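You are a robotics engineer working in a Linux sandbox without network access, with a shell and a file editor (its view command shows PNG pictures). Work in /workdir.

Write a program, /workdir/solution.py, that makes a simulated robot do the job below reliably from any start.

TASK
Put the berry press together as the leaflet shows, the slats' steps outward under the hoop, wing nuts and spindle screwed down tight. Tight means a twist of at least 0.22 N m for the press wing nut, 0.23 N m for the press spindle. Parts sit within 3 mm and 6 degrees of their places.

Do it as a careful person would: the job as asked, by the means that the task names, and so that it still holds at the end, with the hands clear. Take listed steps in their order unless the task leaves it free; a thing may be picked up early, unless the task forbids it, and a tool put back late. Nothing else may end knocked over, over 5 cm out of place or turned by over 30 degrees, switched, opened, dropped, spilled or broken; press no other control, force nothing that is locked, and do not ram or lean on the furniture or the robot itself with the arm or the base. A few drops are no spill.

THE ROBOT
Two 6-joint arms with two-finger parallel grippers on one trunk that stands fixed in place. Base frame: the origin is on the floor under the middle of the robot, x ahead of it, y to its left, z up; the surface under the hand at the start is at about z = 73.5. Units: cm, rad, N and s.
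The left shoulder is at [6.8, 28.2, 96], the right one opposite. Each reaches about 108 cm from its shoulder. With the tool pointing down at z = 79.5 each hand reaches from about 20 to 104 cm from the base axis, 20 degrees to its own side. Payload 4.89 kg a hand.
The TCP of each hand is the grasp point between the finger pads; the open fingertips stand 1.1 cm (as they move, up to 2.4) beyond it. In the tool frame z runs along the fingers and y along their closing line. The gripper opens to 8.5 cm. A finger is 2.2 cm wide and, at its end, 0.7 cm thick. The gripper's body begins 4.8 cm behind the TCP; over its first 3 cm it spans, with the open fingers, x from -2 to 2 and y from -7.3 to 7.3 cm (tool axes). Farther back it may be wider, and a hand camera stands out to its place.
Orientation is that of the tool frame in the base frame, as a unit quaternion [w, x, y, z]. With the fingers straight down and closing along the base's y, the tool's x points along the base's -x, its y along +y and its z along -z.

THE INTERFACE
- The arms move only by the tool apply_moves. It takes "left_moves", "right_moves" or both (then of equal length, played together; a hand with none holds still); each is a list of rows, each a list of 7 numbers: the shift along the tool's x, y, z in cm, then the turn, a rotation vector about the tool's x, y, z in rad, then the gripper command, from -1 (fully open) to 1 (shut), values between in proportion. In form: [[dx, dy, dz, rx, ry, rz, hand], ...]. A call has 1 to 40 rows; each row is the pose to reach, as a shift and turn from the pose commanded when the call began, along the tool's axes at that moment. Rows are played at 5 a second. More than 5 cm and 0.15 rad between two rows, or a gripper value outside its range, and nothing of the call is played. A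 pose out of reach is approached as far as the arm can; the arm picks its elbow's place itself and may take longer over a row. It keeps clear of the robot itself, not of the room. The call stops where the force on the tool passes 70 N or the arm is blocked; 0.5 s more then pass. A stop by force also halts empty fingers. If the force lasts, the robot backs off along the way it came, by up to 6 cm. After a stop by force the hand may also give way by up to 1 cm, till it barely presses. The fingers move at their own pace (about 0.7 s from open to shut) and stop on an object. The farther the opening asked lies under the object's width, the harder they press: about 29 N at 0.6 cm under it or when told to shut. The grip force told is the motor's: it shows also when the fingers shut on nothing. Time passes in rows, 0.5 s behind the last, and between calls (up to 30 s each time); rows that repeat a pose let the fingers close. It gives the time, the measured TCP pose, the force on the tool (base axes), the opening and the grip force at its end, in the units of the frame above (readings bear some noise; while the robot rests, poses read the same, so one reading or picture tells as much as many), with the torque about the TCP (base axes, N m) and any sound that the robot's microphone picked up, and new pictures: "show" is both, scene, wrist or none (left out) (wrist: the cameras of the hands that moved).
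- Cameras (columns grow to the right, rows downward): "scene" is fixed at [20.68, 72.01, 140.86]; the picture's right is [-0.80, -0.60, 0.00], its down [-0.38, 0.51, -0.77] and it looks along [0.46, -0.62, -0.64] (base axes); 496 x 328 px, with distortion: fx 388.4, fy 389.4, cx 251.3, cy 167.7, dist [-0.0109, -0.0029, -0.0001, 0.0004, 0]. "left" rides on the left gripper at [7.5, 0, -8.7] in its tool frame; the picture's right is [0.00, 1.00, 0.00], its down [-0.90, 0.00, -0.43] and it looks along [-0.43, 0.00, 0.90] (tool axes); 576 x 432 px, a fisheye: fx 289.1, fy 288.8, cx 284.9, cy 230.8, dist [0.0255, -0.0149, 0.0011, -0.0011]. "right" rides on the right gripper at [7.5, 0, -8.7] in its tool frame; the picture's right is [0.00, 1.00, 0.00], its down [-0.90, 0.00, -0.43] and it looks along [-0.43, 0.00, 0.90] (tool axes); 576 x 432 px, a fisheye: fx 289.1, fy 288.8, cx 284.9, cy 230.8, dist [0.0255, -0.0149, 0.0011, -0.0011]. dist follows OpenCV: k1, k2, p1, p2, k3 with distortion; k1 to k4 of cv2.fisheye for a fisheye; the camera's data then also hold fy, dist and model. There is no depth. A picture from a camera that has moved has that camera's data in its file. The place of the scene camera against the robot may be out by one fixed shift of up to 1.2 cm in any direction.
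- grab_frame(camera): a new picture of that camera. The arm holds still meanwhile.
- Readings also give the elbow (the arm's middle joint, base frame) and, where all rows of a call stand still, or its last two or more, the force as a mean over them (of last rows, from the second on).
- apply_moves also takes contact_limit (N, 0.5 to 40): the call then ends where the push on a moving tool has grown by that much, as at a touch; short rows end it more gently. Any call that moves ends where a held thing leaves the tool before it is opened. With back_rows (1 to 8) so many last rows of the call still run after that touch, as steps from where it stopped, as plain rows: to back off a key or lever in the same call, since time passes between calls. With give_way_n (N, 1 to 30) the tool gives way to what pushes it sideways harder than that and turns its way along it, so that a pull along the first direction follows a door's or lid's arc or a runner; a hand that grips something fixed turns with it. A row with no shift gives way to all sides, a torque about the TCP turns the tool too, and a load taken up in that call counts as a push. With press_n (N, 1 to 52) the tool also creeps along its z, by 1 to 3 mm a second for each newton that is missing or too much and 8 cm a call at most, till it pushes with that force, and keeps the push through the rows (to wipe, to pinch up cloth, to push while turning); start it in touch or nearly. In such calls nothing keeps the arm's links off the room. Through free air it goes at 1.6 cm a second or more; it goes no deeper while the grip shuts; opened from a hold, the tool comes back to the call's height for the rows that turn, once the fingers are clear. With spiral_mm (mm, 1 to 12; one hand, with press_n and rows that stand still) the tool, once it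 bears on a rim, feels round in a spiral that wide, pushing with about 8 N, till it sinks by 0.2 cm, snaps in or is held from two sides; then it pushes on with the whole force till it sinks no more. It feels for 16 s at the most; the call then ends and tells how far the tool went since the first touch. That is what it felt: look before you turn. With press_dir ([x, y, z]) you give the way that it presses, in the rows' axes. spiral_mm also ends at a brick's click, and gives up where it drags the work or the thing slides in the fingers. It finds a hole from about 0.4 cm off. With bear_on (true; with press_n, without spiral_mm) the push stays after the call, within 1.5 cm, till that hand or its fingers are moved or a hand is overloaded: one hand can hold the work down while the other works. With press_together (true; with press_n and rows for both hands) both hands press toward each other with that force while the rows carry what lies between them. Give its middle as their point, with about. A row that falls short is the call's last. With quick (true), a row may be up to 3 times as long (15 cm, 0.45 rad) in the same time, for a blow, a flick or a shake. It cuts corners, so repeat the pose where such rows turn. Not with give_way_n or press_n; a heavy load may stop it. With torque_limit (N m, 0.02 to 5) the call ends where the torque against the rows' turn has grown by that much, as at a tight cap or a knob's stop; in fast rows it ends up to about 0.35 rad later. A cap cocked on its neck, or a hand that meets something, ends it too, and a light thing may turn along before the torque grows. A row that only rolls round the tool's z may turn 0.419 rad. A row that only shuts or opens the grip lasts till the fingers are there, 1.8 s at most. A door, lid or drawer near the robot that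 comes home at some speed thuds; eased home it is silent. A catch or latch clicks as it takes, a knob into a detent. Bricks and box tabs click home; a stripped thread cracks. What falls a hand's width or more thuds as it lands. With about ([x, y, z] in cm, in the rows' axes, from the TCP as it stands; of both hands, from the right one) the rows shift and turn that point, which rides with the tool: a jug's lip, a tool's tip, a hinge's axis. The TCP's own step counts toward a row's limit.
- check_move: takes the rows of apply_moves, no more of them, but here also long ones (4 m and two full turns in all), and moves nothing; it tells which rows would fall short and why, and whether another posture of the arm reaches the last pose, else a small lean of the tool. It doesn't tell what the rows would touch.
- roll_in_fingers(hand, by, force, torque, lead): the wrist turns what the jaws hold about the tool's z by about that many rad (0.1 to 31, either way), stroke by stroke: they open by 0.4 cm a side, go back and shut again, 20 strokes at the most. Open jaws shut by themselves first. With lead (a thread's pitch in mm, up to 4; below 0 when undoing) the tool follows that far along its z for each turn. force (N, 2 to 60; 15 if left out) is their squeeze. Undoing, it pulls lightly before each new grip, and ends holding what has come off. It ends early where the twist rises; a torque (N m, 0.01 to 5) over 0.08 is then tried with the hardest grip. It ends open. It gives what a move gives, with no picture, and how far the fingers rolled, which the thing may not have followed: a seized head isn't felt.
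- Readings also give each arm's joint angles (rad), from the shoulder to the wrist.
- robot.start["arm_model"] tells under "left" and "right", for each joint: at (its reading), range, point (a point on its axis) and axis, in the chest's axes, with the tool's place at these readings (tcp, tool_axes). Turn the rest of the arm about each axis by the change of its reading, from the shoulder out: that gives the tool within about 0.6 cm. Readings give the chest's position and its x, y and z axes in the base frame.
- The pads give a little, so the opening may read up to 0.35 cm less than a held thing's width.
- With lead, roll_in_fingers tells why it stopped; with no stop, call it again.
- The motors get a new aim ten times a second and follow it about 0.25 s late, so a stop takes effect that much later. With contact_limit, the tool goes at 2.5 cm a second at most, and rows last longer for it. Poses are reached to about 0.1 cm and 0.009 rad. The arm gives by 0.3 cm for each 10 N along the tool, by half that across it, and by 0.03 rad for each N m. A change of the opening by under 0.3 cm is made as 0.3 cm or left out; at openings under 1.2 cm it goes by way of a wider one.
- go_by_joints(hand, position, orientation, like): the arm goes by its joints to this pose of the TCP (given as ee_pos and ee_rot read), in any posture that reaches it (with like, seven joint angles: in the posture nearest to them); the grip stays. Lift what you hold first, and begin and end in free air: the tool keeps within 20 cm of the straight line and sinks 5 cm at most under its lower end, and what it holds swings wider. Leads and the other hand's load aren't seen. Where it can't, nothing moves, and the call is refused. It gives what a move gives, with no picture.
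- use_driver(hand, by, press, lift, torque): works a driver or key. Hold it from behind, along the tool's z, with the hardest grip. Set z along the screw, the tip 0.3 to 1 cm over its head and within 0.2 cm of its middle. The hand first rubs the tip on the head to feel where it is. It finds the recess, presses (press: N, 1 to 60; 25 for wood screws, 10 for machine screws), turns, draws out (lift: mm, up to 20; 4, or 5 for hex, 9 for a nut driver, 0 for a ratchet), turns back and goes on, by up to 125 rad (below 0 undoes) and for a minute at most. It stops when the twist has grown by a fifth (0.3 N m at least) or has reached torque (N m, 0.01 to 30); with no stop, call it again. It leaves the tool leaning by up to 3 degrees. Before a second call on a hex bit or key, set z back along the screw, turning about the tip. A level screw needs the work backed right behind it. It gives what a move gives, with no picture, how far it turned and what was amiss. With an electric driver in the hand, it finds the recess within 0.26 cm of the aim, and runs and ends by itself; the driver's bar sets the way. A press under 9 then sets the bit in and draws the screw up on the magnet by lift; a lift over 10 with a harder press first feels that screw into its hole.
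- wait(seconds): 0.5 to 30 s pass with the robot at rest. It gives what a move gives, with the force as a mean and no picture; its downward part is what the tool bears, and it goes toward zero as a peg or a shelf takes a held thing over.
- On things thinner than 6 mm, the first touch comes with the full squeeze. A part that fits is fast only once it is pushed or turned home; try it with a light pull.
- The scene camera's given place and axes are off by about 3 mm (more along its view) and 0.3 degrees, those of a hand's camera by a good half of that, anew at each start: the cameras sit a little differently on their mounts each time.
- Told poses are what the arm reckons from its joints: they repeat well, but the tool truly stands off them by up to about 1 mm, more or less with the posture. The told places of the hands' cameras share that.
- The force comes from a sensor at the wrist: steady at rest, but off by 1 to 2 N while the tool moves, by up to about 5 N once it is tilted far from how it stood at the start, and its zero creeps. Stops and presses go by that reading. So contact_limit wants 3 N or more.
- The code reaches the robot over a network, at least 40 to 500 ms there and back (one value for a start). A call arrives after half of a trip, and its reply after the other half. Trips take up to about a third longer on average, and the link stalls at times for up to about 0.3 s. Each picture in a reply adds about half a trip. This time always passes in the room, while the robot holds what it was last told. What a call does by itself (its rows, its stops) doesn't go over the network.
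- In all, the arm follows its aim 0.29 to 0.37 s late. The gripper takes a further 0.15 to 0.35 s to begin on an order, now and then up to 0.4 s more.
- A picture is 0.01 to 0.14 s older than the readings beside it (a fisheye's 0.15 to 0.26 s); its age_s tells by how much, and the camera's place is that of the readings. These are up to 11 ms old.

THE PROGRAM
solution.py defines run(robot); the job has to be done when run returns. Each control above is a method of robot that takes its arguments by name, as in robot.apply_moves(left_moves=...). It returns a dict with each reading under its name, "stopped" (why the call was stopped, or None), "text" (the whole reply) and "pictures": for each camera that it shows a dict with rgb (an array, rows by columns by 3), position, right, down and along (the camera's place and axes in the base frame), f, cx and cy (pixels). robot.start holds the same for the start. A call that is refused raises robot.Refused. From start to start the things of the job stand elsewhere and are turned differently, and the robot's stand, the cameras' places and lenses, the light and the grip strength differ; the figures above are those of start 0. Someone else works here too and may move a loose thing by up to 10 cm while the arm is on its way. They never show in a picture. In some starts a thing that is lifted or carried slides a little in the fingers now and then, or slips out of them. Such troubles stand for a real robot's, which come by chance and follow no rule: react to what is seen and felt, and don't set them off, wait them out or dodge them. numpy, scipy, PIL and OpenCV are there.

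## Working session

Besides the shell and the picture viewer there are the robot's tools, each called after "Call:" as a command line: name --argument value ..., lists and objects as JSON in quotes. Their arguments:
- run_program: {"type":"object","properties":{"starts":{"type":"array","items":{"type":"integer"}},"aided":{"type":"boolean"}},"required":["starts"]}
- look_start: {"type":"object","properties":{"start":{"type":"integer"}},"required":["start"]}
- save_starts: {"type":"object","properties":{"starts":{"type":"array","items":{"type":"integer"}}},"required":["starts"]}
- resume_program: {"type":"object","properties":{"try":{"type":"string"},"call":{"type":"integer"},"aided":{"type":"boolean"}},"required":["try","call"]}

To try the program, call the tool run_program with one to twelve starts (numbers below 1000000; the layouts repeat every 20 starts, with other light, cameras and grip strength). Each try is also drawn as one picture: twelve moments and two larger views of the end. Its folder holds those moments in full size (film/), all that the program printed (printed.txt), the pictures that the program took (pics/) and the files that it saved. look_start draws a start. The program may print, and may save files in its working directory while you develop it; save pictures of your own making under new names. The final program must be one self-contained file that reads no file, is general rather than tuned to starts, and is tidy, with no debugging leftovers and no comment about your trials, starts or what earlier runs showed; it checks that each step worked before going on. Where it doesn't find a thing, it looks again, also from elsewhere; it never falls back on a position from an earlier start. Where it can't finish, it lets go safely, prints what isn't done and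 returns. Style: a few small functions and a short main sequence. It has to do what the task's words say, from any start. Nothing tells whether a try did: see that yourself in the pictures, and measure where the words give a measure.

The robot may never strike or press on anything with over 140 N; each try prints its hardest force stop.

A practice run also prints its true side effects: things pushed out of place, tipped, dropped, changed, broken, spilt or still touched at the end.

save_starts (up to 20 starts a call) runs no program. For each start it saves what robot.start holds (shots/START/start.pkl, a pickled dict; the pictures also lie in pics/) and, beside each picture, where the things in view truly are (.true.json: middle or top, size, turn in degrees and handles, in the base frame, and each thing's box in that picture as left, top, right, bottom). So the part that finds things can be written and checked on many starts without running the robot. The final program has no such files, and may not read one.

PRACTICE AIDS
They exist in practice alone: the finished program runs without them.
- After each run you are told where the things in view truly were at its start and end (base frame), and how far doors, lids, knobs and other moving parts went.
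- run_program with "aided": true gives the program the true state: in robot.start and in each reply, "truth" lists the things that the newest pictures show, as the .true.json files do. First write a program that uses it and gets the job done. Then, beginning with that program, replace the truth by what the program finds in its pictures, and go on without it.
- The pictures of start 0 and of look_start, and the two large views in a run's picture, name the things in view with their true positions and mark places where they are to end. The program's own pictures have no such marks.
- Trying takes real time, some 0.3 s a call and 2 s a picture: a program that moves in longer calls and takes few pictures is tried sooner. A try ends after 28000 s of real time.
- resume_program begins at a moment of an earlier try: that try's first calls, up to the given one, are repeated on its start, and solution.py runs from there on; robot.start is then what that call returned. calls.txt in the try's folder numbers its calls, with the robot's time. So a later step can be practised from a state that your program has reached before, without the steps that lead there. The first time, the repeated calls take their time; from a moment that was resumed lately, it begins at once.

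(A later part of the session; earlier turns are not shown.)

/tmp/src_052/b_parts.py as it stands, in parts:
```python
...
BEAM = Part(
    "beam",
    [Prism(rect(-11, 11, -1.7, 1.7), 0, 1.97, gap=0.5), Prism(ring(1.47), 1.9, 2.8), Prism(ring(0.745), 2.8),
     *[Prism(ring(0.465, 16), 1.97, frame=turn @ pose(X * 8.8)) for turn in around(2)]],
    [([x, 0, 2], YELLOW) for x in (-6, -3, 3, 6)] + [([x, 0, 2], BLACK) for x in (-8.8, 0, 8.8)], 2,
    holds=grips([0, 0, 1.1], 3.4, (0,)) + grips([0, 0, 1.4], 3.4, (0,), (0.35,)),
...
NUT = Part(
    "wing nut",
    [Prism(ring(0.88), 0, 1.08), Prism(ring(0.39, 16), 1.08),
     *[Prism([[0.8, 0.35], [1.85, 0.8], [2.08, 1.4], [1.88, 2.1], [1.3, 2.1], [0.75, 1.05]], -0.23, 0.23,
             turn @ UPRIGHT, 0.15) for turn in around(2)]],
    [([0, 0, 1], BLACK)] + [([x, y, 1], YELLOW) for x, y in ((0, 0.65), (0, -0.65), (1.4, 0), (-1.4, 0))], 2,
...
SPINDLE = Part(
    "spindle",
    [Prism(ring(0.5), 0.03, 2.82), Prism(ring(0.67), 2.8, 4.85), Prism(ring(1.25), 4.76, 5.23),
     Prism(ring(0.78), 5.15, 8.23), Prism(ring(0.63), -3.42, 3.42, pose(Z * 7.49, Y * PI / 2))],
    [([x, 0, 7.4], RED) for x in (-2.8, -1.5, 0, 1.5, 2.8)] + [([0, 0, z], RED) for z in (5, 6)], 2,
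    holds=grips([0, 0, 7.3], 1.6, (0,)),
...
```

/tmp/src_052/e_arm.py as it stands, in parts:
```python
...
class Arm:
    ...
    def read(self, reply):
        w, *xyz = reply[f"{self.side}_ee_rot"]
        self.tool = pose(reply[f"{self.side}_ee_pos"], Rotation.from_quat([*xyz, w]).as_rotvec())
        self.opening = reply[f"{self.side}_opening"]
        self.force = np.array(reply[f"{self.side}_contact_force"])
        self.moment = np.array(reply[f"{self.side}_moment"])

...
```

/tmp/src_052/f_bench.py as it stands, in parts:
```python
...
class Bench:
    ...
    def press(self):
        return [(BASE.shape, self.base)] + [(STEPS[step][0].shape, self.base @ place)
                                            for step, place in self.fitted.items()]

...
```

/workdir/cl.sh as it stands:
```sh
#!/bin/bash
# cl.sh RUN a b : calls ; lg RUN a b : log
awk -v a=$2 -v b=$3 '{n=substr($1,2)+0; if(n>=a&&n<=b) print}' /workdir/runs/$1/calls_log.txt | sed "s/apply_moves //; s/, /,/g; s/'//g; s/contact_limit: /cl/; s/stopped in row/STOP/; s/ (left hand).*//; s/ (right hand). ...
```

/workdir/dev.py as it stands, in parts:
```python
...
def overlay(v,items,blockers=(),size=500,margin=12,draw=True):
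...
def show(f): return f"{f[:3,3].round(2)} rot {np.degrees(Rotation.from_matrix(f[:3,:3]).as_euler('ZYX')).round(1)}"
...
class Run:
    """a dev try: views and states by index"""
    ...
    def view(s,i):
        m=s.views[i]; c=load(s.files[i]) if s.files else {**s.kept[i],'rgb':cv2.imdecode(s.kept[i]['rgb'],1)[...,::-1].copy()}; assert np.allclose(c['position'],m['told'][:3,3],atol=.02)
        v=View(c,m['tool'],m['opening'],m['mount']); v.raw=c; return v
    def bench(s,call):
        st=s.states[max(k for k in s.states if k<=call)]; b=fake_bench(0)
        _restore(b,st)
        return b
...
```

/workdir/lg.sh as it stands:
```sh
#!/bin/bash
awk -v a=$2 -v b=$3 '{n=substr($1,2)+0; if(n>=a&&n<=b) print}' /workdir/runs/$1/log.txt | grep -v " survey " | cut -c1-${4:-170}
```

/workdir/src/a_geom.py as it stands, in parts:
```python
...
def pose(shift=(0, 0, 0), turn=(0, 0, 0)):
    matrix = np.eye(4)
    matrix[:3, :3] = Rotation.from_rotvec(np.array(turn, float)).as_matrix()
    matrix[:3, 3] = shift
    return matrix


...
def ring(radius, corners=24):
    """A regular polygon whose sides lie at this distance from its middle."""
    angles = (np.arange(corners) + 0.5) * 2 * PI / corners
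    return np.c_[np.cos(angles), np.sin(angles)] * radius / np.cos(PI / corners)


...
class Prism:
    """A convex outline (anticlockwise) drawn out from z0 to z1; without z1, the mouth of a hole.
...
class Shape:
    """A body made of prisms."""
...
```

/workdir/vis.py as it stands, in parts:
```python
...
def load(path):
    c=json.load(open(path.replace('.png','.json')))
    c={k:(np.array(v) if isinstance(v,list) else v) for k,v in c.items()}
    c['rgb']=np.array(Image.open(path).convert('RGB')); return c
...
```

View /tmp/a.png

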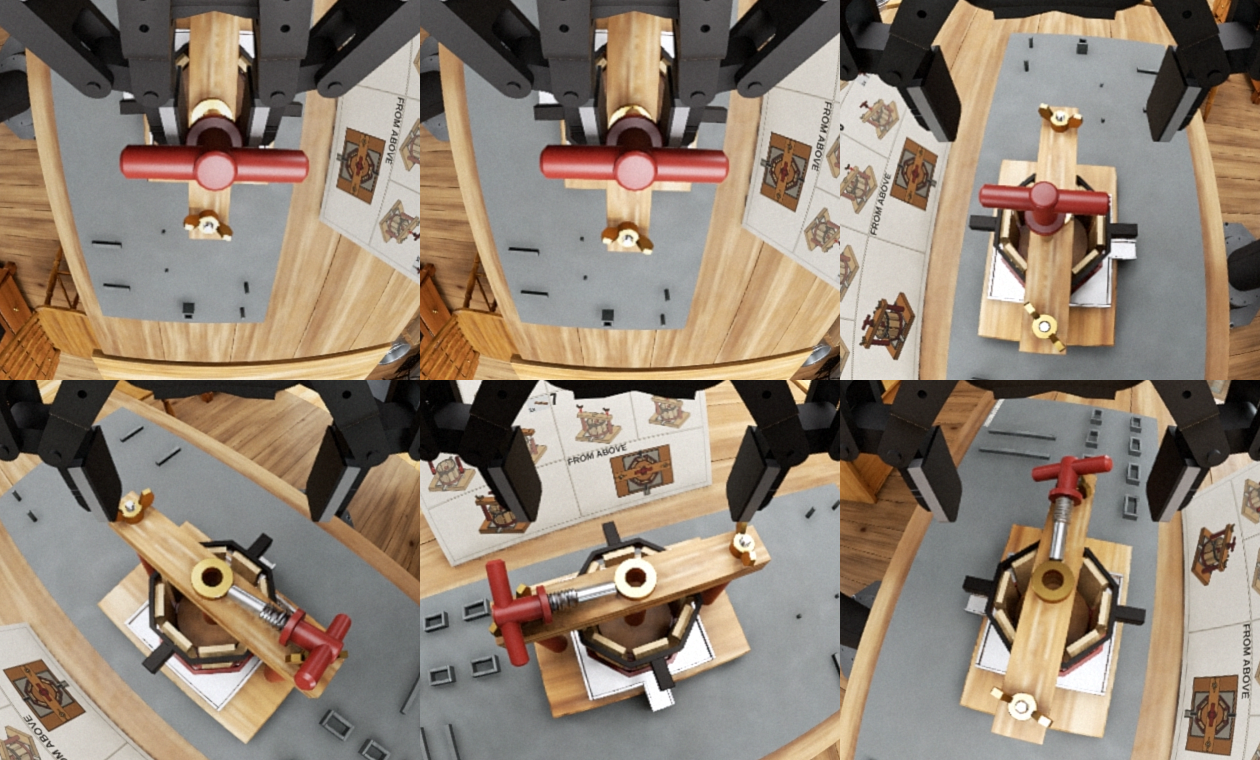

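```bash
cd /workdir && ./lg.sh 052_start43 560 597 190; cat > /tmp/t.py <<'E'
exec(open('dev.py').read())
R=Run('runs/052_start43')
ims=[]
for i in (132,133,134,135,136,137):
    v=R.view(i); c=R.views[i]['call']; b=R.bench(c); a=b.arms[0]
    print(i,c,show(b.base),a.load and show(v.tool@a.load.frame))
    held=[(SPINDLE.shape,v.tool@a.load.frame)] if a.load else []
    items=held+([b.press()[0],(BEAM.shape,b.base@b.fitted[12])] if i>132 else [])
    ims.append(overlay(v,items,held+b.press()[1:],size=440))
cv2.imwrite('/tmp/a.png',np.vstack([np.hstack(ims[:3]),np.hstack(ims[3:])])[...,::-1])
E
python3 - < /tmp/t.py
```

```text
c560 v127 twist 0.21 -0.93 1.68
c561 v127 twist 0.25 -0.98 1.68
c562 v127 twist 0.27 -1.03 1.73
c563 v127 twist 0.31 -1.08 1.73
c564 v127 twist 0.34 -1.13 1.73
c565 v127 twist 0.39 -1.17 1.73
c568 v128 base [-0.01 0.02 -0.]d[0. 0. -0.1] 0.72
c568 v128 placed 14 wing nut [0. -0.03 0.02] 0.03 0.73 1.00
c568 v128 PLAN spindle 16.03 False left [0. 1.56 5.82]r[-90. -51.6 -180.] 2.50
c577 v131 sight spindle left [70.26 -42.77 75.16]r[-158.9 0.1 90.4] [-0.11 -0.06 0.03]d[-1.7 3.3 -0.8] 0.64
c580 v131 gripped [0.03 0.11 -0.06]d[0.2 -0.3 -0.] 2.60 [-0.6 0.5 3.2]
c582 v132 held spindle [-0.15 0.01 0.09]d[-1.9 -0.2 0.9] 0.66 2.60
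c582 v132 set down spindle 2.86 [72.53 6.49 86.81]r[-0. 0. 0.]
c584 v133 held spindle [-0.05 0.02 0.03]d[-0.2 -0.1 -0.] 0.70 2.60
c584 v133 base [-0.01 0.23 -0.]d[0. -0. -0.2] 0.58
c584 v133 miss [0.12 0.2 -1.71]d[-0.3 -0.1 -0.] lag [-0.11 -0.01 0.09]d[0.2 -0. 0.]
c586 v134 held spindle [0.04 0.02 0.04]d[-0. 0.1 0.] 0.68 2.60
c586 v134 base [0.04 0.36 -0.]d[0. 0. 0.1] 0.65
c586 v134 miss [0.14 0.36 -0.11]d[-0.2 -0.1 0.1] lag [-0.08 0.02 0.12]d[0.3 0.1 0.]
c588 v134 lowered [-0.09 -0.03 2.85]d[0. 0.1 -0.1] [-1. 0.5 3.7] [0.27 -0.12 0.12]
c590 v134 lowered [-0.01 0.04 2.86]d[-0. 0.1 0.3] [-0.9 0.6 3.3] [0.24 -0.1 0.12]
c592 v134 lowered [0.06 0.1 2.85]d[0.3 -0.3 -0.1] [-0.8 1.1 3.3] [0.22 -0.09 0.1]
c594 v134 lowered [-0.04 -0.05 2.86]d[-0.1 0.1 -0.2] [-1. 0.6 3.6] [0.26 -0.09 0.13]
c596 v134 lowered [-0.05 0.06 2.83]d[0. -0. 0.4] [-1. 0.7 3.4] [0.26 -0.08 0.1]
132 582 [72.53  6.49 74.31] rot [-0.  0.  0.] [ 70.41 -42.88  78.7 ] rot [-158.5    2.4   90.5]
133 584 [72.52  6.72 74.31] rot [-0.2  0.   0. ] [72.4   6.52 92.11] rot [-0.2  0.1  0.3]
134 586 [72.56  7.08 74.31] rot [-0.1  0.   0. ] [72.41  6.71 90.52] rot [-0.2  0.1  0.2]
135 602 [72.56  7.25 74.31] rot [-0.1  0.   0. ] [72.51  7.13 91.98] rot [-0.2  0.1  0.2]
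136 604 [72.51  7.59 74.31] rot [-0.2  0.   0. ] [72.53  7.29 90.46] rot [-0.3  0.3  0.3]
137 632 [72.51  7.59 74.31] rot [-0.2  0.   0. ] None
```

View /tmp/a.png

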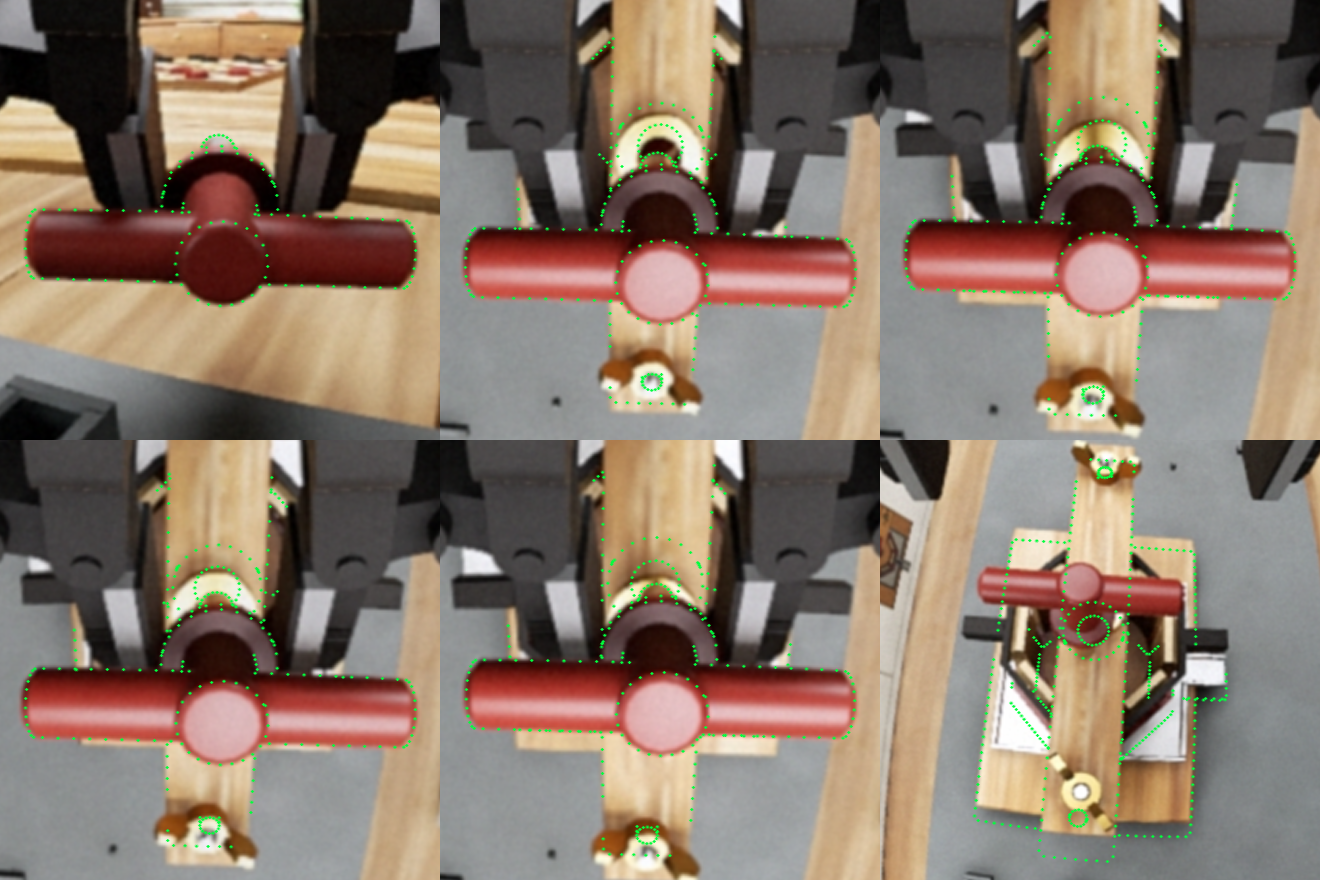

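```bash
cd /workdir && cat > baseerr.py <<'E'
import sys,glob,pickle,numpy as np,collections
np.set_printoptions(precision=2,suppress=True)
stat=collections.defaultdict(list)
for d in sorted(sum([glob.glob(f'/workdir/runs/{r}_*') for r in sys.argv[1:]],[])):
    D=pickle.load(open(d+'/dbg.pkl','rb')); bad=[]
    for i,v in enumerate(D['views']):
        b=[t for t in v['truth'] or [] if 'base' in t['name']]; s=D['states'].get(v['call'])
        if not b or not s or i<19: continue
        b=b[0]; a=np.radians(b['yaw']+90); o=np.array(b['centre'][:2])+1.09*np.array([np.cos(a),np.sin(a)])
        e=np.array(s['base'])[:2,3]-o; load=[a['load'][0] for a in s['arms'] if a['load']]
        if load: stat[load[0]].append(e)
        if np.hypot(*e)>0.27: bad.append(f"v{i}{load[0][:3] if load else ''}{e}")
    if bad: print(d[-11:],*bad[:7])
for k,e in stat.items(): e=np.hypot(*np.array(e).T); print(k,len(e),np.percentile(e,[50,90,99,100]))
E
python3 baseerr.py 046 052; ./lg.sh 052_start37 335 420 150 | grep -v " at " | awk 'NR<16 || !/lowered/'
```

```text
046_start25 v126[ 0.72 -0.53] v127[ 0.72 -0.53] v143SPI[0.34 0.15] v144[0.24 0.15]
046_start27 v157[-0.24  0.15]
046_start28 v121[ 0.36 -0.06]
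046_start32 v135SPI[-0.01  0.27] v137SPI[-0.02  0.27] v153SPI[ 0.26 -0.09] v154[ 0.26 -0.09]
052_start41 v81HOO[-0.    0.32] v182HOO[-0.06 -0.28] v183HOO[-0.05 -0.3 ] v184HOO[-0.08 -0.29] v185[-0.08 -0.29] v186[-0.08 -0.29] v187[-0.08 -0.29]
052_start43 v134SPI[0.07 0.58] v135SPI[0.07 0.75] v136SPI[0.02 1.09] v137[0.02 1.09] v138[0.02 1.09]
SLAT 605 [0.06 0.12 0.16 0.18]
HOOP 90 [0.07 0.15 0.3  0.32]
PLUNGER 97 [0.05 0.1  0.17 0.17]
PILLAR 142 [0.06 0.13 0.19 0.19]
BEAM 69 [0.07 0.1  0.13 0.15]
NUT 181 [0.06 0.12 0.16 0.17]
SPINDLE 101 [0.1  0.24 0.75 1.09]
c336 v98 lowered [-0. -0.01 0.07]d[0. 0.1 0.1] [-0.4 0.7 6.8] [0.1 0.07 0.01]
c339 v99 base [-0.01 -0.01 -0.]d[-0. 0. -0.3] 0.67
c339 v99 placed 12 beam [-0. 0.04 0.05] 0.58 0.85 1.00
c339 v99 PLAN wing nut 0.77 True left [0. 0. 2.78]r[0. 0. 180.] 1.80
c343 v101 sight wing nut left [53.27 -24.52 74.23]r[72.3 0. -0.] [0.03 -0.07 0.]d[-0. 0. 0.] 0.77
c347 v101 gripped [-0.02 0.04 0.01]d[-0.1 -0.1 0.1] 1.81 [0.7 -0.8 1.]
c349 v102 held wing nut [-0.15 0.01 -0.03]d[-0.3 -1. -0.] 0.73 1.81
c351 v103 held wing nut [-0.01 -0.03 0.09]d[0.1 0.3 -0.3] 0.57 1.81
c351 v103 base [0.04 0.01 0.]d[0. -0. 0.2] 0.78
c351 v103 miss [-0.08 -0.06 -0.14]d[0.3 0.1 0.] lag [0.07 0.04 -0.12]d[-0.2 0.1 -0.2]
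c353 v104 held wing nut [0. 0.02 0.]d[0. -0. -0.] 0.61 1.81
c353 v104 base [-0.02 -0.01 0.]d[-0. 0. -0.] 0.81
c353 v104 miss [-0.1 -0.06 0.11]d[0.3 0.3 0.] lag [0.07 0.08 -0.11]d[-0.3 -0.3 -0.]
c355 v104 lowered [0.08 0.05 1.55]d[-0.3 -0.1 -0.] [0.2 -0.4 1.6] [0.01 0.02 0.02]
c357 v104 lowered [0. 0.02 1.55]d[0.1 0.3 -0.1] [0.1 0. 1.2] [0. 0.02 0.01]
c365 v105 held wing nut [0. 0. 0.]d[0. -0. -0.] 0.57 1.81
c365 v105 base [0.01 -0.01 0.]d[-0. 0. -0.] 0.78
c365 v105 miss [-0.02 0.05 -0.36]d[-0.1 -0.2 0.1] lag [0.05 -0.06 0.01]d[0.1 0.2 -0.1]
c367 v106 held wing nut [0. 0.01 0.]d[0. -0. -0.] 0.60 1.81
c367 v106 base [-0.03 -0.02 0.]d[0. -0. 0.] 0.79
c367 v106 miss [-0.09 -0.04 -0.02]d[-0.1 -0.2 0.1] lag [0.07 0.03 0.02]d[0.1 0.2 -0.1]
c387 v107 held wing nut [-0.02 0. -0.03]d[-0.8 -0.9 0.4] 0.59 1.81
c387 v107 base [0.02 0.04 0.]d[-0. 0. 0.] 0.79
c387 v107 miss [0.03 0.09 -0.39]d[-0.2 -1.4 0.5] lag [0.02 -0.07 0.01]d[0.1 0.2 -0.]
c389 v108 held wing nut [-0. 0. -0.]d[0. -0. -0.] 0.55 1.81
c389 v108 base [0.01 -0.01 0.]d[0. 0. -0.] 0.81
c389 v108 miss [0.06 0.01 -0.]d[0. -0.3 -0.] lag [-0.03 -0.02 0.]d[-0.1 0.3 0.]
c407 v108 TROUBLE the wing nut does not go into its place
c407 v108 set down wing nut -1.93 [45.99 -13.59 74.23]r[135. 0. 0.]
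c419 v111 base [-0.09 -0.02 -0.]d[0. 0. 0.] 0.76
c419 v111 placed 8 hoop [-0.04 -0.09 -0.05] 0.58 0.57 0.98
```

```bash
cd /workdir && ./lg.sh 052_start37 354 407 | grep lowered | sed 's/.*lowered //; s/d\[[^]]*\]//; s/\] \[[^]]*\]$/]/' | tr '\n' ';'; echo; echo; ./lg.sh 052_start37 430 620 150 | grep -v " at \|lowered\|twist\| base \| miss " | head -40;  ./lg.sh 052_start37 430 620 | grep lowered | sed 's/ v.*lowered //; s/d\[.*//' | tr '\n' ';'; ./cl.sh 052_start37 354 360
```

```text
[0.08 0.05 1.55] [0.2 -0.4 1.6];[0. 0.02 1.55] [0.1 0. 1.2];[-0.03 0. 1.44] [0.4 0.7 1.2];[-0.02 -0.03 1.55] [0.3 0.2 1.3];[-0. -0.01 1.54] [-0.2 0.5 1.4];[0.07 0.02 1.55] [0. 0.2 0.8];[-0.03 0.02 1.56] [0.4 0.1 1.1];[-0.06 0.03 1.4] [-0.1 0. 1.4];[0.05 -0.02 1.39] [-0.1 0.4 1.4];[0.04 0.02 1.46] [0.4 0.8 1.3];[0. -0.04 1.53] [0.4 0.1 2.1];[-0.01 0.01 1.53] [0.1 0.1 1.3];[0. -0.02 1.54] [0.1 -0.1 1.5];[-0.01 0.08 1.54] [-0.3 0.4 1.4];[0.04 -0.09 1.56] [0. 0. 1.6];[-0. 0.06 1.56] [0.1 -0.7 1.4];[-0.14 -0.03 1.43] [-0.2 -0.2 1.7];[0.05 -0. 1.39] [0.3 0.1 1.];[0.03 0.1 1.37] [0.5 1.8 0.];[-0. -0.05 1.56] [0.7 0.3 1.2];[-0.06 -0.02 1.58] [0.6 0.9 1.4];[0.1 0.05 1.56] [0.6 0.1 1.];[-0.01 -0.05 1.58] [0. 0.5 1.2];

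c435 v117 PLAN wing nut 0.75 True left [0. 0. 2.78]r[0. 0. 180.] 1.80
c441 v119 sight wing nut left [45.89 -13.52 74.23]r[135.1 0. 0.] [0.08 -0.06 0.]d[-0. -0. -0.1] 0.76
c444 v119 gripped [0. 0.04 -0.01]d[0.1 0.1 0.2] 1.81 [0.1 0.1 1.3]
c446 v120 held wing nut [-0.07 -0.03 0.01]d[-0.5 -0.9 -0.1] 0.78 1.81
c448 v121 held wing nut [-0.03 0.03 0.1]d[0.1 0.3 -0.4] 0.62 1.81
c450 v122 held wing nut [0. 0. 0.]d[0. 0. 0.] 0.57 1.81
c462 v123 held wing nut [-0.01 -0. -0.]d[-0. 0. 0.] 0.61 1.81
c464 v124 held wing nut [-0.07 0.01 0.1]d[0.1 -0.8 0.4] 0.60 1.81
c484 v125 held wing nut [-0.02 0.04 -0.05]d[-0.3 -2.5 -0.3] 0.62 1.81
c486 v126 held wing nut [-0.05 -0.03 -0.02]d[-0.2 0.5 0.2] 0.66 1.81
c504 v126 TROUBLE the wing nut does not go into its place
c504 v126 set down wing nut -1.92 [45.99 -13.59 74.23]r[135. 0. 0.]
c516 v129 placed 8 hoop [-0.04 -0.08 -0.07] 0.52 0.59 0.99
c533 v135 PLAN wing nut 0.75 True left [0. 0. 2.78]r[0. 0. 180.] 1.80
c539 v137 sight wing nut left [45.86 -13.44 74.24]r[134.9 0. 0.] [0.09 -0.07 0.]d[-0. -0. -0.5] 0.75
c542 v137 gripped [0.02 0.03 0.]d[0.2 -0.1 -0.1] 1.81 [0.1 0.2 1.]
c544 v138 held wing nut [-0.07 -0. -0.01]d[0.2 -0.9 -0.1] 0.80 1.81
c546 v139 held wing nut [0.05 -0.01 -0.01]d[-0.3 0.5 -0.6] 0.62 1.81
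c548 v140 held wing nut [0. -0. 0.]d[-0. -0. 0.] 0.60 1.81
c560 v141 held wing nut [0. 0. -0.01]d[0.3 -0.3 0.3] 0.61 1.81
c562 v142 held wing nut [0.01 0.01 -0.02]d[-0.2 0.2 -0.2] 0.60 1.81
c572 v142 stroke 0.73 0.73 [1.9 -3.7 3.] [-0.04 0.06 0.04] 1.81
c578 v142 stroke 0.66 0.60 [-1.9 -7.4 -0.8] [-0.23 0.2 0.03] 1.81
c583 v142 stroke 0.60 0.63 [-0.1 3.1 -0.2] [0.18 0.13 0.02] 1.81
c588 v142 stroke 0.54 0.58 [-1.1 3.6 -0.5] [0.02 -0.08 0.02] 1.81
c593 v142 stroke 0.48 0.51 [-1.1 3.4 -0.3] [0.01 0. 0.05] 1.81
c598 v142 stroke 0.41 0.46 [0.4 -0.9 -0.1] [0.05 0.04 0.05] 1.81
c603 v142 stroke 0.35 0.40 [-0.1 0. -0.6] [0. 0.05 0.05] 1.81
c608 v142 stroke 0.29 0.40 [0.9 0. 0.1] [-0.02 0.08 0.06] 1.81
c613 v142 stroke 0.23 0.32 [-0.5 0.3 -0.2] [-0.06 -0.05 0.02] 1.81
c618 v142 stroke 0.16 0.27 [0.3 -0.3 0.1] [-0.01 -0.01 0.04] 1.81
c452[-0.05 0.09 1.46];c454[0.05 -0.01 1.6];c456[0.01 0.02 1.49];c458[-0.04 -0.07 1.59];c460[0.02 0.04 1.59];c466[0.01 0.02 1.5];c468[0.01 -0.05 1.48];c470[-0.02 0.02 1.46];c472[0.15 -0.01 1.5];c474[0.01 0.06 1.4];c476[0. -0.03 1.5];c478[0.05 -0. 1.49];c480[-0.01 -0.01 1.48];c482[0.11 0.04 1.48];c488[0.01 0. 1.56];c490[-0.05 -0.02 1.56];c492[-0.07 0. 1.48];c494[0.07 0.03 1.42];c496[0.02 0.13 1.41];c498[0.01 -0.07 1.56];c500[0.04 0.02 1.56];c502[0.02 -0.04 1.58];c504[-0.03 0. 1.59];c506[-0.01 0.03 -0.16];c550[-0.02 0. 1.6];c552[-0.06 0.02 1.61];c554[0.07 0.01 1.56];c556[0.04 0.05 1.64];c558[-0.02 -0.05 1.68];c564[-0.01 0.03 1.61];c566[-0.08 -0. 1.61];c568[0.03 -0.06 1.62];c570[0.04 0.02 1.14];c571[0.01 -0. 0.85];c354 t858.4 left n1 {} p[62.72,5.22,93.78] q2.693 f[0.0,-0.3,0.8] m[0.03,0.02,0.02] o1.81 g36.6 
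c355 t860.9 left n10 {cl4} p[62.7,5.2,93.24] q2.693 f[0.2,-0.4,1.6] m[0.01,0.02,0.02] o1.81 g36.8 STOP 9
c356 t861.9 left n1 {} p[62.7,5.2,93.89] q2.695 f[0.2,0.0,-0.3] m[0.0,0.04,0.01] o1.81 g36.4 
c357 t864.4 left n10 {cl4} p[62.71,5.21,93.24] q2.695 f[0.1,0.0,1.2] m[0.0,0.02,0.01] o1.81 g36.7 STOP 10
c358 t865.5 left n1 {} p[62.57,5.18,93.87] q2.697 f[-0.3,-0.2,-0.2] m[0.01,-0.01,-0.01] o1.81 g36.7 
c359 t868.1 left n10 {cl4} p[62.55,5.2,93.13] q2.697 f[0.4,0.7,1.2] m[-0.06,0.12,0.0] o1.81 g37.2 STOP 10
c360 t869.1 left n1 {} p[62.54,5.04,93.89] q2.705 f[0.7,0.2,0.2] m[-0.05,0.12,0.0] o1.81 g36.4 
```

```bash
cd /workdir && cat > probes.py <<'E'
import sys,glob,re,collections
stat=collections.defaultdict(list)
for d in sorted(sum([glob.glob(f'/workdir/runs/{r}_*') for r in sys.argv[1:]],[])):
    cur=None
    for l in open(d+'/log.txt'):
        m=re.search(r'PLAN (.*?) -?\d\S* (\w+) (\w+)',l)
        if m: cur=[]; stat[m[1]+m[2][0]].append((d[-2:]+m[3][0],cur))
        m=re.search(r'lowered \[\S+ \S+ (\S+)\]d',l)
        if m and cur is not None: cur.append(float(m[1]))
for k,depth in (('slatT',1.4),('plungerT',7.2),('pillarT',13.7),('beamT',3.7),('wing nutT',1.7),('spindleT',4.76),('spindleF',2.8)):
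    n=[(name,[h for h in hs if h>depth-0.42]) for name,hs in stat[k] if hs]
    print(k,len(n),sorted(collections.Counter(len(h) for _,h in n).items()))
    if 'nut' in k:
        for name,h in n:
            if h: print('  ',name,*h[:14])
E
python3 probes.py 040 046 052
```

```text
slatT 288 [(0, 230), (1, 22), (2, 16), (3, 9), (4, 3), (5, 5), (6, 1), (11, 1), (12, 1)]
plungerT 34 [(0, 32), (13, 1), (16, 1)]
pillarT 69 [(0, 66), (1, 1), (2, 2)]
beamT 35 [(0, 29), (1, 2), (2, 4)]
wing nutT 71 [(0, 39), (1, 4), (2, 15), (3, 1), (5, 2), (7, 2), (8, 2), (9, 1), (16, 1), (17, 2), (23, 2)]
   10l 1.55 1.54
   11r 1.51
   12r 1.63 1.59 1.57 1.67 1.65 1.47 1.61
   20r 1.67 1.67
   22r 1.57
   23r 1.56 1.72
   26l 1.58 1.55 1.52 1.59 1.67 1.53 1.57 1.66 1.58
   25r 1.39 1.65
   25l 1.47 1.44 1.37 1.46 1.46 1.45 1.48 1.36 1.3 1.36 1.43 1.44 1.44 1.45
   28r 1.59 1.58
   32r 1.67 1.6 1.51 1.66 1.67 1.61 1.65 1.54 1.49 1.56 1.65 1.67 1.65 1.66
   32r 1.51 1.57 1.49 1.47 1.64 1.51 1.66 1.59
   33r 1.55 1.58 1.55
   33r 1.46 1.52
   34r 1.67 1.6 1.57 1.56 1.71
   35r 1.51 1.62
   35l 1.46 1.58 1.43 1.52 1.61 1.53 1.6
   37l 1.55 1.55 1.44 1.55 1.54 1.55 1.56 1.4 1.39 1.46 1.53 1.53 1.54 1.54
   37l 1.46 1.6 1.49 1.59 1.59 1.5 1.48 1.46 1.5 1.4 1.5 1.49 1.48 1.48
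   37l 1.6 1.61 1.56 1.64 1.68 1.61 1.61 1.62
   39r 1.51 1.54
   39r 1.48 1.56
   40r 1.5 1.51
   40r 1.45 1.48
   41l 1.98 1.98 1.99 1.96 1.99 2.02 1.99 2.0 1.85 1.99 2.0 2.0 1.98 2.0
   41r 1.66 1.53
   42r 1.57
   44r 1.47 1.54
   44r 1.49 1.5
   47r 1.56 1.62 1.57 1.58 1.71
   48r 1.58
   48r 1.58 1.6
spindleT 33 [(0, 31), (2, 1), (18, 1)]
spindleF 36 [(0, 30), (1, 1), (4, 2), (8, 1), (17, 1), (18, 1)]
```

```bash
cd /workdir && cat > /tmp/t.py <<'E'
import sys,glob,re,numpy as np
np.set_printoptions(precision=2,suppress=True,linewidth=200)
seq=[]
for r,n in ((0.09,4),(0.16,8),(0.25,8)): seq+=[(0,0)]+[(-r*np.sin(2*np.pi*k/n),r*np.cos(2*np.pi*k/n)) for k in range(n)]
rows=[]
for d in sorted(sum([glob.glob(f'/workdir/runs/{r}_*') for r in ('040','046','052')],[])):
    on=False
    for l in open(d+'/log.txt'):
        if 'PLAN' in l: on='wing nut' in l and 'True' in l; tot=np.zeros(6); n=0; side='l' if 'left' in l else 'r'; first=None
        m=re.search(r'held wing nut \[(.*?)\]d\[(.*?)\]',l)
        if on and m:
            tot+=np.array((m[1]+' '+m[2]).split(),float)
            if first is None: first=tot.copy()
        m=re.search(r'lowered \[(\S+ \S+ \S+)\]d',l)
        if on and m:
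            p=np.array(m[1].split(),float)
            if p[2]<1.28:
                rows.append(np.r_[n,seq[n]+p[:2],tot,first[0]]); on=False
                if n>2: print(d[-2:],side,rows[-1])
            n+=1
A=np.array(rows); A=A[np.abs(A[:,5])<0.3]
print(len(A),'mean',A.mean(0),'\nstd',A.std(0)); print('ok ',A[A[:,0]==0].mean(0)); print('bad',A[A[:,0]>0].mean(0)); print(np.corrcoef(A.T)[1:3])
E
python3 /tmp/t.py
```

```text
12 r [ 7.   -0.07  0.1  -0.14  0.    0.05  0.   -1.5  -0.1  -0.14]
26 l [ 9.   -0.1  -0.09 -0.1   0.01  0.02  0.   -0.8   0.1  -0.12]
25 l [17.   -0.22 -0.03 -0.21  0.    0.26 -0.1  -0.7  -0.1  -0.07]Traceback (most recent call last):
  File "/tmp/t.py", line 18, in <module>
    rows.append(np.r_[n,seq[n]+p[:2],tot,first[0]]); on=False
                                         ~~~~~^^^
TypeError: 'NoneType' object is not subscriptable
```

```bash
cd /workdir && sed -i 's/if p\[2\]<1.28:/if p[2]<1.28 and first is not None:/' /tmp/t.py && python3 /tmp/t.py
```

```text
12 r [ 7.   -0.07  0.1  -0.14  0.    0.05  0.   -1.5  -0.1  -0.14]
26 l [ 9.   -0.1  -0.09 -0.1   0.01  0.02  0.   -0.8   0.1  -0.12]
25 l [17.   -0.22 -0.03 -0.21  0.    0.26 -0.1  -0.7  -0.1  -0.07]
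32 r [16.   -0.15  0.09 -0.14  0.04  0.    0.   -1.1   0.   -0.16]
32 r [ 8.   -0.17  0.05  0.09  0.04  0.03  0.    0.4   0.    0.01]
33 r [ 3.   -0.03 -0.08 -0.14  0.02  0.02  0.1  -0.3   0.   -0.14]
34 r [ 5.    0.   -0.02 -0.05 -0.04 -0.06  0.1  -1.1  -0.5  -0.12]
35 l [ 7.   -0.17  0.1  -0.09  0.    0.1  -0.5  -0.4  -0.5  -0.09]Traceback (most recent call last):
  File "/tmp/t.py", line 18, in <module>
    rows.append(np.r_[n,seq[n]+p[:2],tot,first[0]]); on=False
                        ~~~^^^
IndexError: list index out of range
```

```bash
cd /workdir && sed -i 's/and first is not None:/and first is not None and n<23:/' /tmp/t.py && python3 /tmp/t.py | tail -9; cat > /tmp/t2.py <<'E'
exec(open('dev.py').read())
ims=[]
for name,i in (('052_start37',102),('052_start37',104),('052_start37',142)):
    R=Run('runs/'+name)
    v=R.view(i); c=R.views[i]['call']; b=R.bench(c); a=[a for a in b.arms if a.load][0]
    held=[(NUT.shape,v.tool@a.load.frame)]
    rod=[(Shape(Prism(ring(0.37,16),14.5,16.15,pose(Y*8.8))),b.base)] if i>102 else []
    ims.append(np.vstack([overlay(v,held+rod,held,size=440,margin=4,draw=dr)[60:380] for dr in (1,0)]))
cv2.imwrite('/tmp/a.png',np.hstack(ims)[...,::-1])
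E
python3 - < /tmp/t2.py
```

```text
37 l [ 8.   -0.12  0.02 -0.01  0.   -0.05  0.   -0.5  -0.6  -0.07]
41 l [17.   -0.17  0.05 -0.14 -0.02 -0.28  0.5  -3.8  -9.6  -0.01]
47 r [ 5.   -0.06  0.   -0.01 -0.02  0.01  1.6   0.4  -0.5  -0.01]
67 mean [ 2.03 -0.05  0.01 -0.04  0.01  0.    0.06 -0.31 -0.23 -0.05] 
std [3.84 0.06 0.04 0.08 0.02 0.08 0.44 0.78 1.99 0.07]
ok  [ 0.   -0.03  0.   -0.03  0.01 -0.01  0.   -0.16 -0.1  -0.05]
bad [ 4.53 -0.08  0.02 -0.06  0.01  0.02  0.13 -0.49 -0.39 -0.06]
[[-0.65  1.   -0.13  0.34 -0.05 -0.25 -0.08  0.3   0.1   0.12]
 [ 0.19 -0.13  1.   -0.02  0.12 -0.05 -0.1  -0.06 -0.06 -0.03]]
```

View /tmp/a.png

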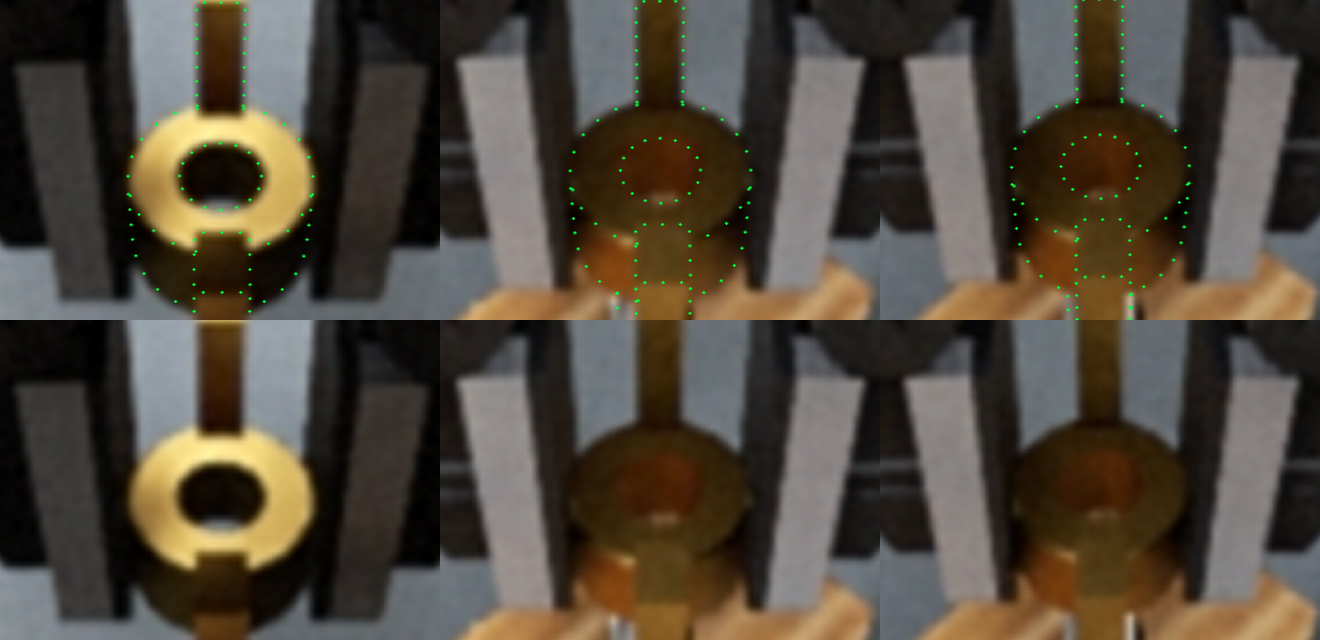

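```bash
cd /workdir && ./lg.sh 052_start41 700 941 150 | grep -v " at \|twist\| miss \|stroke\|lowered\|  *hoop -\?[0-9]" | head -70; grep -n "held wing" runs/052_start41/log.txt | head -8 | cut -c1-110
```

```text
c710 v146 TEXT ['stopped in row 16 (right hand): the torque grew by the amount asked; the commanded pose is now the measured one']
c725 v147 base [-0.1 -0.07 0.]d[0. 0. -0.5] 0.68
c725 v147 placed 14 wing nut [0.03 -0.01 0.03] 0.01 0.73 1.00
c725 v147 PLAN spindle 19.41 False right [0.39 1.51 5.82]r[75.7 51.6 180.] 2.50
c732 v150 sight spindle right [60.36 -31.35 76.44]r[23.5 -17.4 103.1] [0.21 -0.07 -0.03]d[0.4 2.2 -1.8] 0.62
c735 v150 gripped [-0.02 0.04 0.06]d[0.2 0. 0.3] 2.56 [0.2 -0.5 -1.8]
c737 v151 held spindle [-0.1 -0.05 0.03]d[0.7 -1.5 -0.1] 0.68 2.56
c737 v151 set down spindle 3.34 [67.19 6.68 86.76]r[135.5 -0. -0.]
c738 v151 TEXT ['stopped in row 5 (right hand): the held thing left the tool; the commanded pose is now the measured one']
c738 v151 TROUBLE the spindle slipped out of the fingers
c748 v154 base [0.05 0.03 0.]d[0. 0. 0.2] 0.61
c748 v154 placed 8 hoop [0.02 -0.25 -0.15] 6.87 0.54 0.85
c762 v160 strays hoop [0.54]
c768 v163 base [-0.09 -0.04 0.]d[0. 0. -0.2] 0.69
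c768 v163 sight hoop right [67.09 6.46 83.36]r[-178.5 -8. -1.9] [-0.1 -0.02 -0.42]d[-0.7 1.3 0.3] 0.46
c771 v163 gripped [-0.04 0.03 -0.02]d[0. -0. 0.1] 1.20 [-0.8 0.1 -0.2]
c783 v164 base [0. -0.02 0.]d[-0. -0. 0.] 0.72
c783 v164 slid [0.03 -0.01 -0.03]d[0.3 -1.6 -0.1] 0.65
c783 v164 centre [0.01 0.11 0.06]d[0.6 -1.5 0.6] [-1. 0.7 2.]
c785 v165 base [-0. -0. -0.]d[0. 0. -0.] 0.74
c785 v165 slid [0. 0.01 -0.03]d[0. -0.3 -0.] 0.66
c785 v165 centre [-0.03 0.06 0.07]d[0.7 -1.9 0.6] [-0.2 1.6 -0.5]
c788 v166 base [-0.01 0.01 0.]d[-0. -0. -0.] 0.65
c788 v166 placed 8 hoop [0.05 0.28 -0.05] 0.88 0.58 0.82
c796 v169 base [0.07 0.07 0.]d[-0. 0. 0.3] 0.60
c796 v169 placed 8 hoop [0.08 0.29 0.37] 1.47 0.61 0.93
c796 v169 TROUBLE the hoop does not sit in its place
c802 v172 base [-0. 0.02 0.]d[-0. 0. -0.] 0.59
c815 v178 strays hoop [0.62]
c822 v181 base [0.01 -0.06 0.]d[-0. 0. 0.4] 0.44
c822 v181 sight hoop left [67.31 7. 84.33]r[1.8 -0.1 -1.3] [0.02 0. 0.01]d[0.3 0. -0.1] 0.58
c825 v181 gripped [-0.02 0.05 -0.]d[-0.2 0.2 -0.] 1.20 [-0.1 -0.9 -0.1]
c836 v182 base [-0.08 -0.24 0.]d[-0. -0. -0.3] 0.42
c836 v182 slid [0.04 0.05 0.08]d[0.1 1.1 -0.4] 0.61
c836 v182 centre [0.02 0.29 0.44]d[0.3 1.5 -0.7] [-3.5 -1.7 3.2]
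c838 v183 base [0.01 -0.02 -0.]d[0. -0. 0.1] 0.44
c838 v183 slid [-0.01 -0.01 -0.02]d[0.1 0. -0.] 0.61
c838 v183 centre [0.03 0.25 0.46]d[0.6 1.4 -0.8] [-2.6 1.2 1.3]
c840 v184 base [-0.03 0. -0.]d[0. -0. -0.] 0.47
c840 v184 slid [-0.01 -0. 0.01]d[0.1 -0.4 -0.] 0.65
c840 v184 centre [0.06 0.09 0.49]d[0.9 1. -0.5] [-1.8 3.3 1.3]
c842 v185 base [0. -0. -0.]d[0. -0. 0.] 0.48
c842 v185 slid [-0. 0.02 -0.03]d[0.1 -0.6 -0.1] 0.66
c842 v185 centre [0.06 0.04 0.49]d[1.2 0.3 -0.6] [-1.6 3.8 1.7]
c845 v186 base [0.08 0.2 0.]d[0. 0. -0.] 0.39
c845 v186 base [0.08 0.2 0.]d[0. 0. -0.] 0.39
c845 v186 placed 8 hoop [0.05 0.11 0.35] 0.22 0.60 0.99
c845 v186 PLAN spindle 19.26 False right [0. 1.7 5.41]r[90. 65.9 180.] 2.50
c853 v189 sight spindle right [61.73 -32.3 77.75]r[9.8 0.5 115.8] [0.14 -0.01 0.04]d[0.2 1.6 -0.5] 0.61
c856 v189 gripped [0. -0.04 -0.04]d[0.1 0.2 -0.1] 2.60 [-0.3 -0.5 -3.2]
c858 v190 held spindle [-0.13 0.04 0.13]d[-0.7 0. 0.1] 0.65 2.60
c858 v190 set down spindle 4.76 [67.11 6.42 86.76]r[90.8 -0. 0.]
c860 v191 held spindle [0.01 -0.13 0.03]d[0.8 -0.4 -1.3] 0.62 2.60
c860 v191 base [0.07 0.04 0.]d[-0. 0. 0.5] 0.39
c860 v191 base [0.21 0.17 0.]d[0. -0. 0.2] 0.53
c862 v192 held spindle [-0.04 -0.01 -0.01]d[1. 0.1 0.6] 0.63 2.60
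c862 v192 base [0.04 0.17 0.]d[0. -0. -0.6] 0.60
c868 v192 PLAN spindle -0.05 True right [0. 0. 8.84]r[0. 0. 180.] 1.60
c875 v195 base [-0.2 -0.03 -0.]d[0. 0. 0.1] 0.69
c875 v195 sight spindle right [67.13 6.58 87.04]r[-92.6 -0.8 0.] [0.01 0.15 0.27]d[-0.8 -0. -2.8] 0.60
c878 v195 gripped [0.06 0.02 0.08]d[0.5 0.2 0.7] 1.60 [-0.6 0.3 -0.3]
c878 v195 straighten [0.03 0.15 -2.16]d[0.8 -0. -0.]
c922 v195 TEXT ['stopped in row 5 (right hand): the torque grew by the amount asked; the commanded pose is now the measured one']
c931 v196 base [-0.04 -0.01 0.]d[0. -0. -0.1] 0.70
c931 v196 placed 15 spindle [0.02 -0.02 -0.01] 0.02 0.67 1.00
c939 v199 base [0.08 0.02 0.]d[-0. 0. 0.2] 0.63
c939 v199 placed 8 hoop [-0.1 -0.1 0.36] 0.18 0.59 0.94
c941 v199 END real 5549.37 cpu 507.46
350:c516 v134 held wing nut [-0.01 -0.01 -0.2]d[0.1 -0.7 -0.1] 0.75 1.80
351:c519 v135 held wing nut [-0.06 -0.04 -0.1]d[1.4 -0.8 -7.3] 0.61 1.76
354:c521 v136 held wing nut [-0.05 0.02 -0.01]d[-1.2 -1. -0.8] 0.64 1.76
362:c533 v137 held wing nut [0. 0. 0.]d[0. -0. -0.] 0.64 1.76
365:c535 v138 held wing nut [0.01 0. -0.02]d[0.8 -0.9 -0.4] 0.65 1.76
377:c555 v139 held wing nut [0.01 0.01 0.02]d[-0.2 -0.3 -0.8] 0.65 1.76
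380:c557 v140 held wing nut [-0.04 0. 0.03]d[-0.4 -0.1 -0.2] 0.66 1.76
410:c642 v144 held wing nut [0.02 -0.01 -0.03]d[0.4 -0.8 -0.8] 0.75 1.80
```

```bash
cd /workdir && cat > hooptrk.py <<'E'
import pickle,sys,glob
for d in sorted(sum([glob.glob(f'/workdir/runs/{r}*') for r in sys.argv[1:]],[])):
    V=pickle.load(open(d+'/dbg.pkl','rb'))['views']; last=None; out=[]
    for i,v in enumerate(V):
        for t in v['truth'] or []:
            k=(t['centre'][2],t.get('tilt'))
            if 'hoop' in t['name'] and 84<k[0]<85.2 and k!=last: last=k; out.append(f"v{i}:{k[0]}/{k[1]}")
    print(d[-11:],*out[:14])
E
python3 hooptrk.py 046 052; ./lg.sh 052_start41 280 345 140 | grep -v " at " | cut -d' ' -f1- | grep "hoop\|centre\|slid\|base" | tail -32
```

```text
046_start24 v72:84.6/0
046_start25 v72:84.7/1 v144:84.6/1
046_start27 v72:84.7/1 v104:84.6/0
046_start28 v72:84.6/0
046_start29 v149:84.6/0 v150:84.7/0 v151:84.6/0
046_start30 v88:84.6/0
046_start31 v84:84.7/1 v85:84.6/0
046_start32 v83:84.7/1 v154:84.6/1
046_start33 v72:84.6/0
046_start34 v72:84.6/0
046_start35 v88:84.7/1 v89:84.6/1 v120:84.6/0
046_start36 v72:84.6/0
052_start37 v72:84.7/0 v74:84.6/0
052_start38
052_start39 v72:84.6/0
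052_start40 v74:84.7/2 v75:84.8/2 v76:84.7/1
052_start41 v80:84.6/5 v81:84.6/4 v82:84.5/4 v83:84.5/3 v85:84.5/5 v87:84.5/6 v100:84.3/5 v101:84.2/5 v107:84.2/6 v109:84.2/7 v113:84.2/8 v141:84.1/8 v147:84.1/7 v164:84.7/2
052_start42 v72:84.6/0
052_start43 v88:84.7/1 v92:84.6/1 v122:84.6/0
052_start44 v74:84.6/0
052_start45 v76:84.7/1 v78:84.6/0
052_start46 v72:84.6/0
052_start47 v74:84.6/0
052_start48 v72:84.6/1 v73:84.6/0
c291 v79 hoop 0.75 5.10
c292 v79 hoop 0.75 0.40
c293 v79 hoop 0.60 1.80
c294 v79 hoop 0.45 1.30
c295 v79 hoop 0.30 1.60
c296 v79 hoop 0.15 4.20
c297 v79 hoop 0.15 1.90
c298 v79 hoop 0.08 4.90
c299 v79 hoop 0.08 2.60
c300 v79 hoop 0.08 3.90
c302 v80 base [0.02 -0.01 -0.]d[0. 0. -0.1] 0.42
c302 v80 slid [-0.01 -0.01 -0.85]d[-0.5 0.1 0.5] 0.43
c302 v80 centre [0.04 0.15 -0.72]d[-0.4 0.1 0.4] [-2.1 -2.2 1.7]
c304 v81 base [-0.05 -0.03 0.]d[-0. 0. 0.4] 0.40
c304 v81 base [-0.06 0.19 -0.]d[-0. 0. 0.3] 0.47
c304 v81 slid [0.53 0.01 0.67]d[0.6 2.2 -0.8] 0.40
c304 v81 centre [0.65 -0.07 -0.05]d[0.5 2.3 -0.8] [-1.8 -0.2 3.4]
c306 v82 base [0.05 -0.13 -0.]d[-0. 0. -0.3] 0.48
c306 v82 slid [0.1 0.05 -0.02]d[-0.3 0.6 -0.2] 0.39
c306 v82 centre [0.44 0.09 -0.12]d[0. 1.9 -0.4] [-0.5 0. 1.5]
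c308 v83 base [-0.04 -0.03 0.]d[-0. 0. 0.1] 0.46
c308 v83 slid [-0.65 -0.1 0.39]d[-3. -0.7 0.6] 0.67
c308 v83 centre [-0.34 -0.05 0.27]d[-3.1 0.4 0.1] [3.6 -0.2 0.7]
c310 v84 base [0.01 -0.01 0.]d[-0. 0. -0.1] 0.45
c310 v84 slid [0.01 -0.03 -0.02]d[-0.2 -0.2 -0.] 0.63
c310 v84 centre [-0.25 -0.03 0.3]d[-3.1 0.8 0.1] [0.1 -0.4 0.1]
c314 v85 base [-0.02 -0.01 0.]d[-0. 0. 0.1] 0.57
c314 v85 placed 8 hoop [-0.02 0.2 0.3] 4.34 0.65 0.94
c330 v90 base [-0.01 -0.11 0.]d[0. -0. -0.] 0.64
c330 v90 placed 8 hoop [-0.01 0.35 0.3] 5.37 0.65 0.93
c345 v96 strays hoop [0.64]
c345 v96 PLAN hoop 1.64 True left [6.9 -0. 2.6]r[180. 0. 180.] 1.20
```

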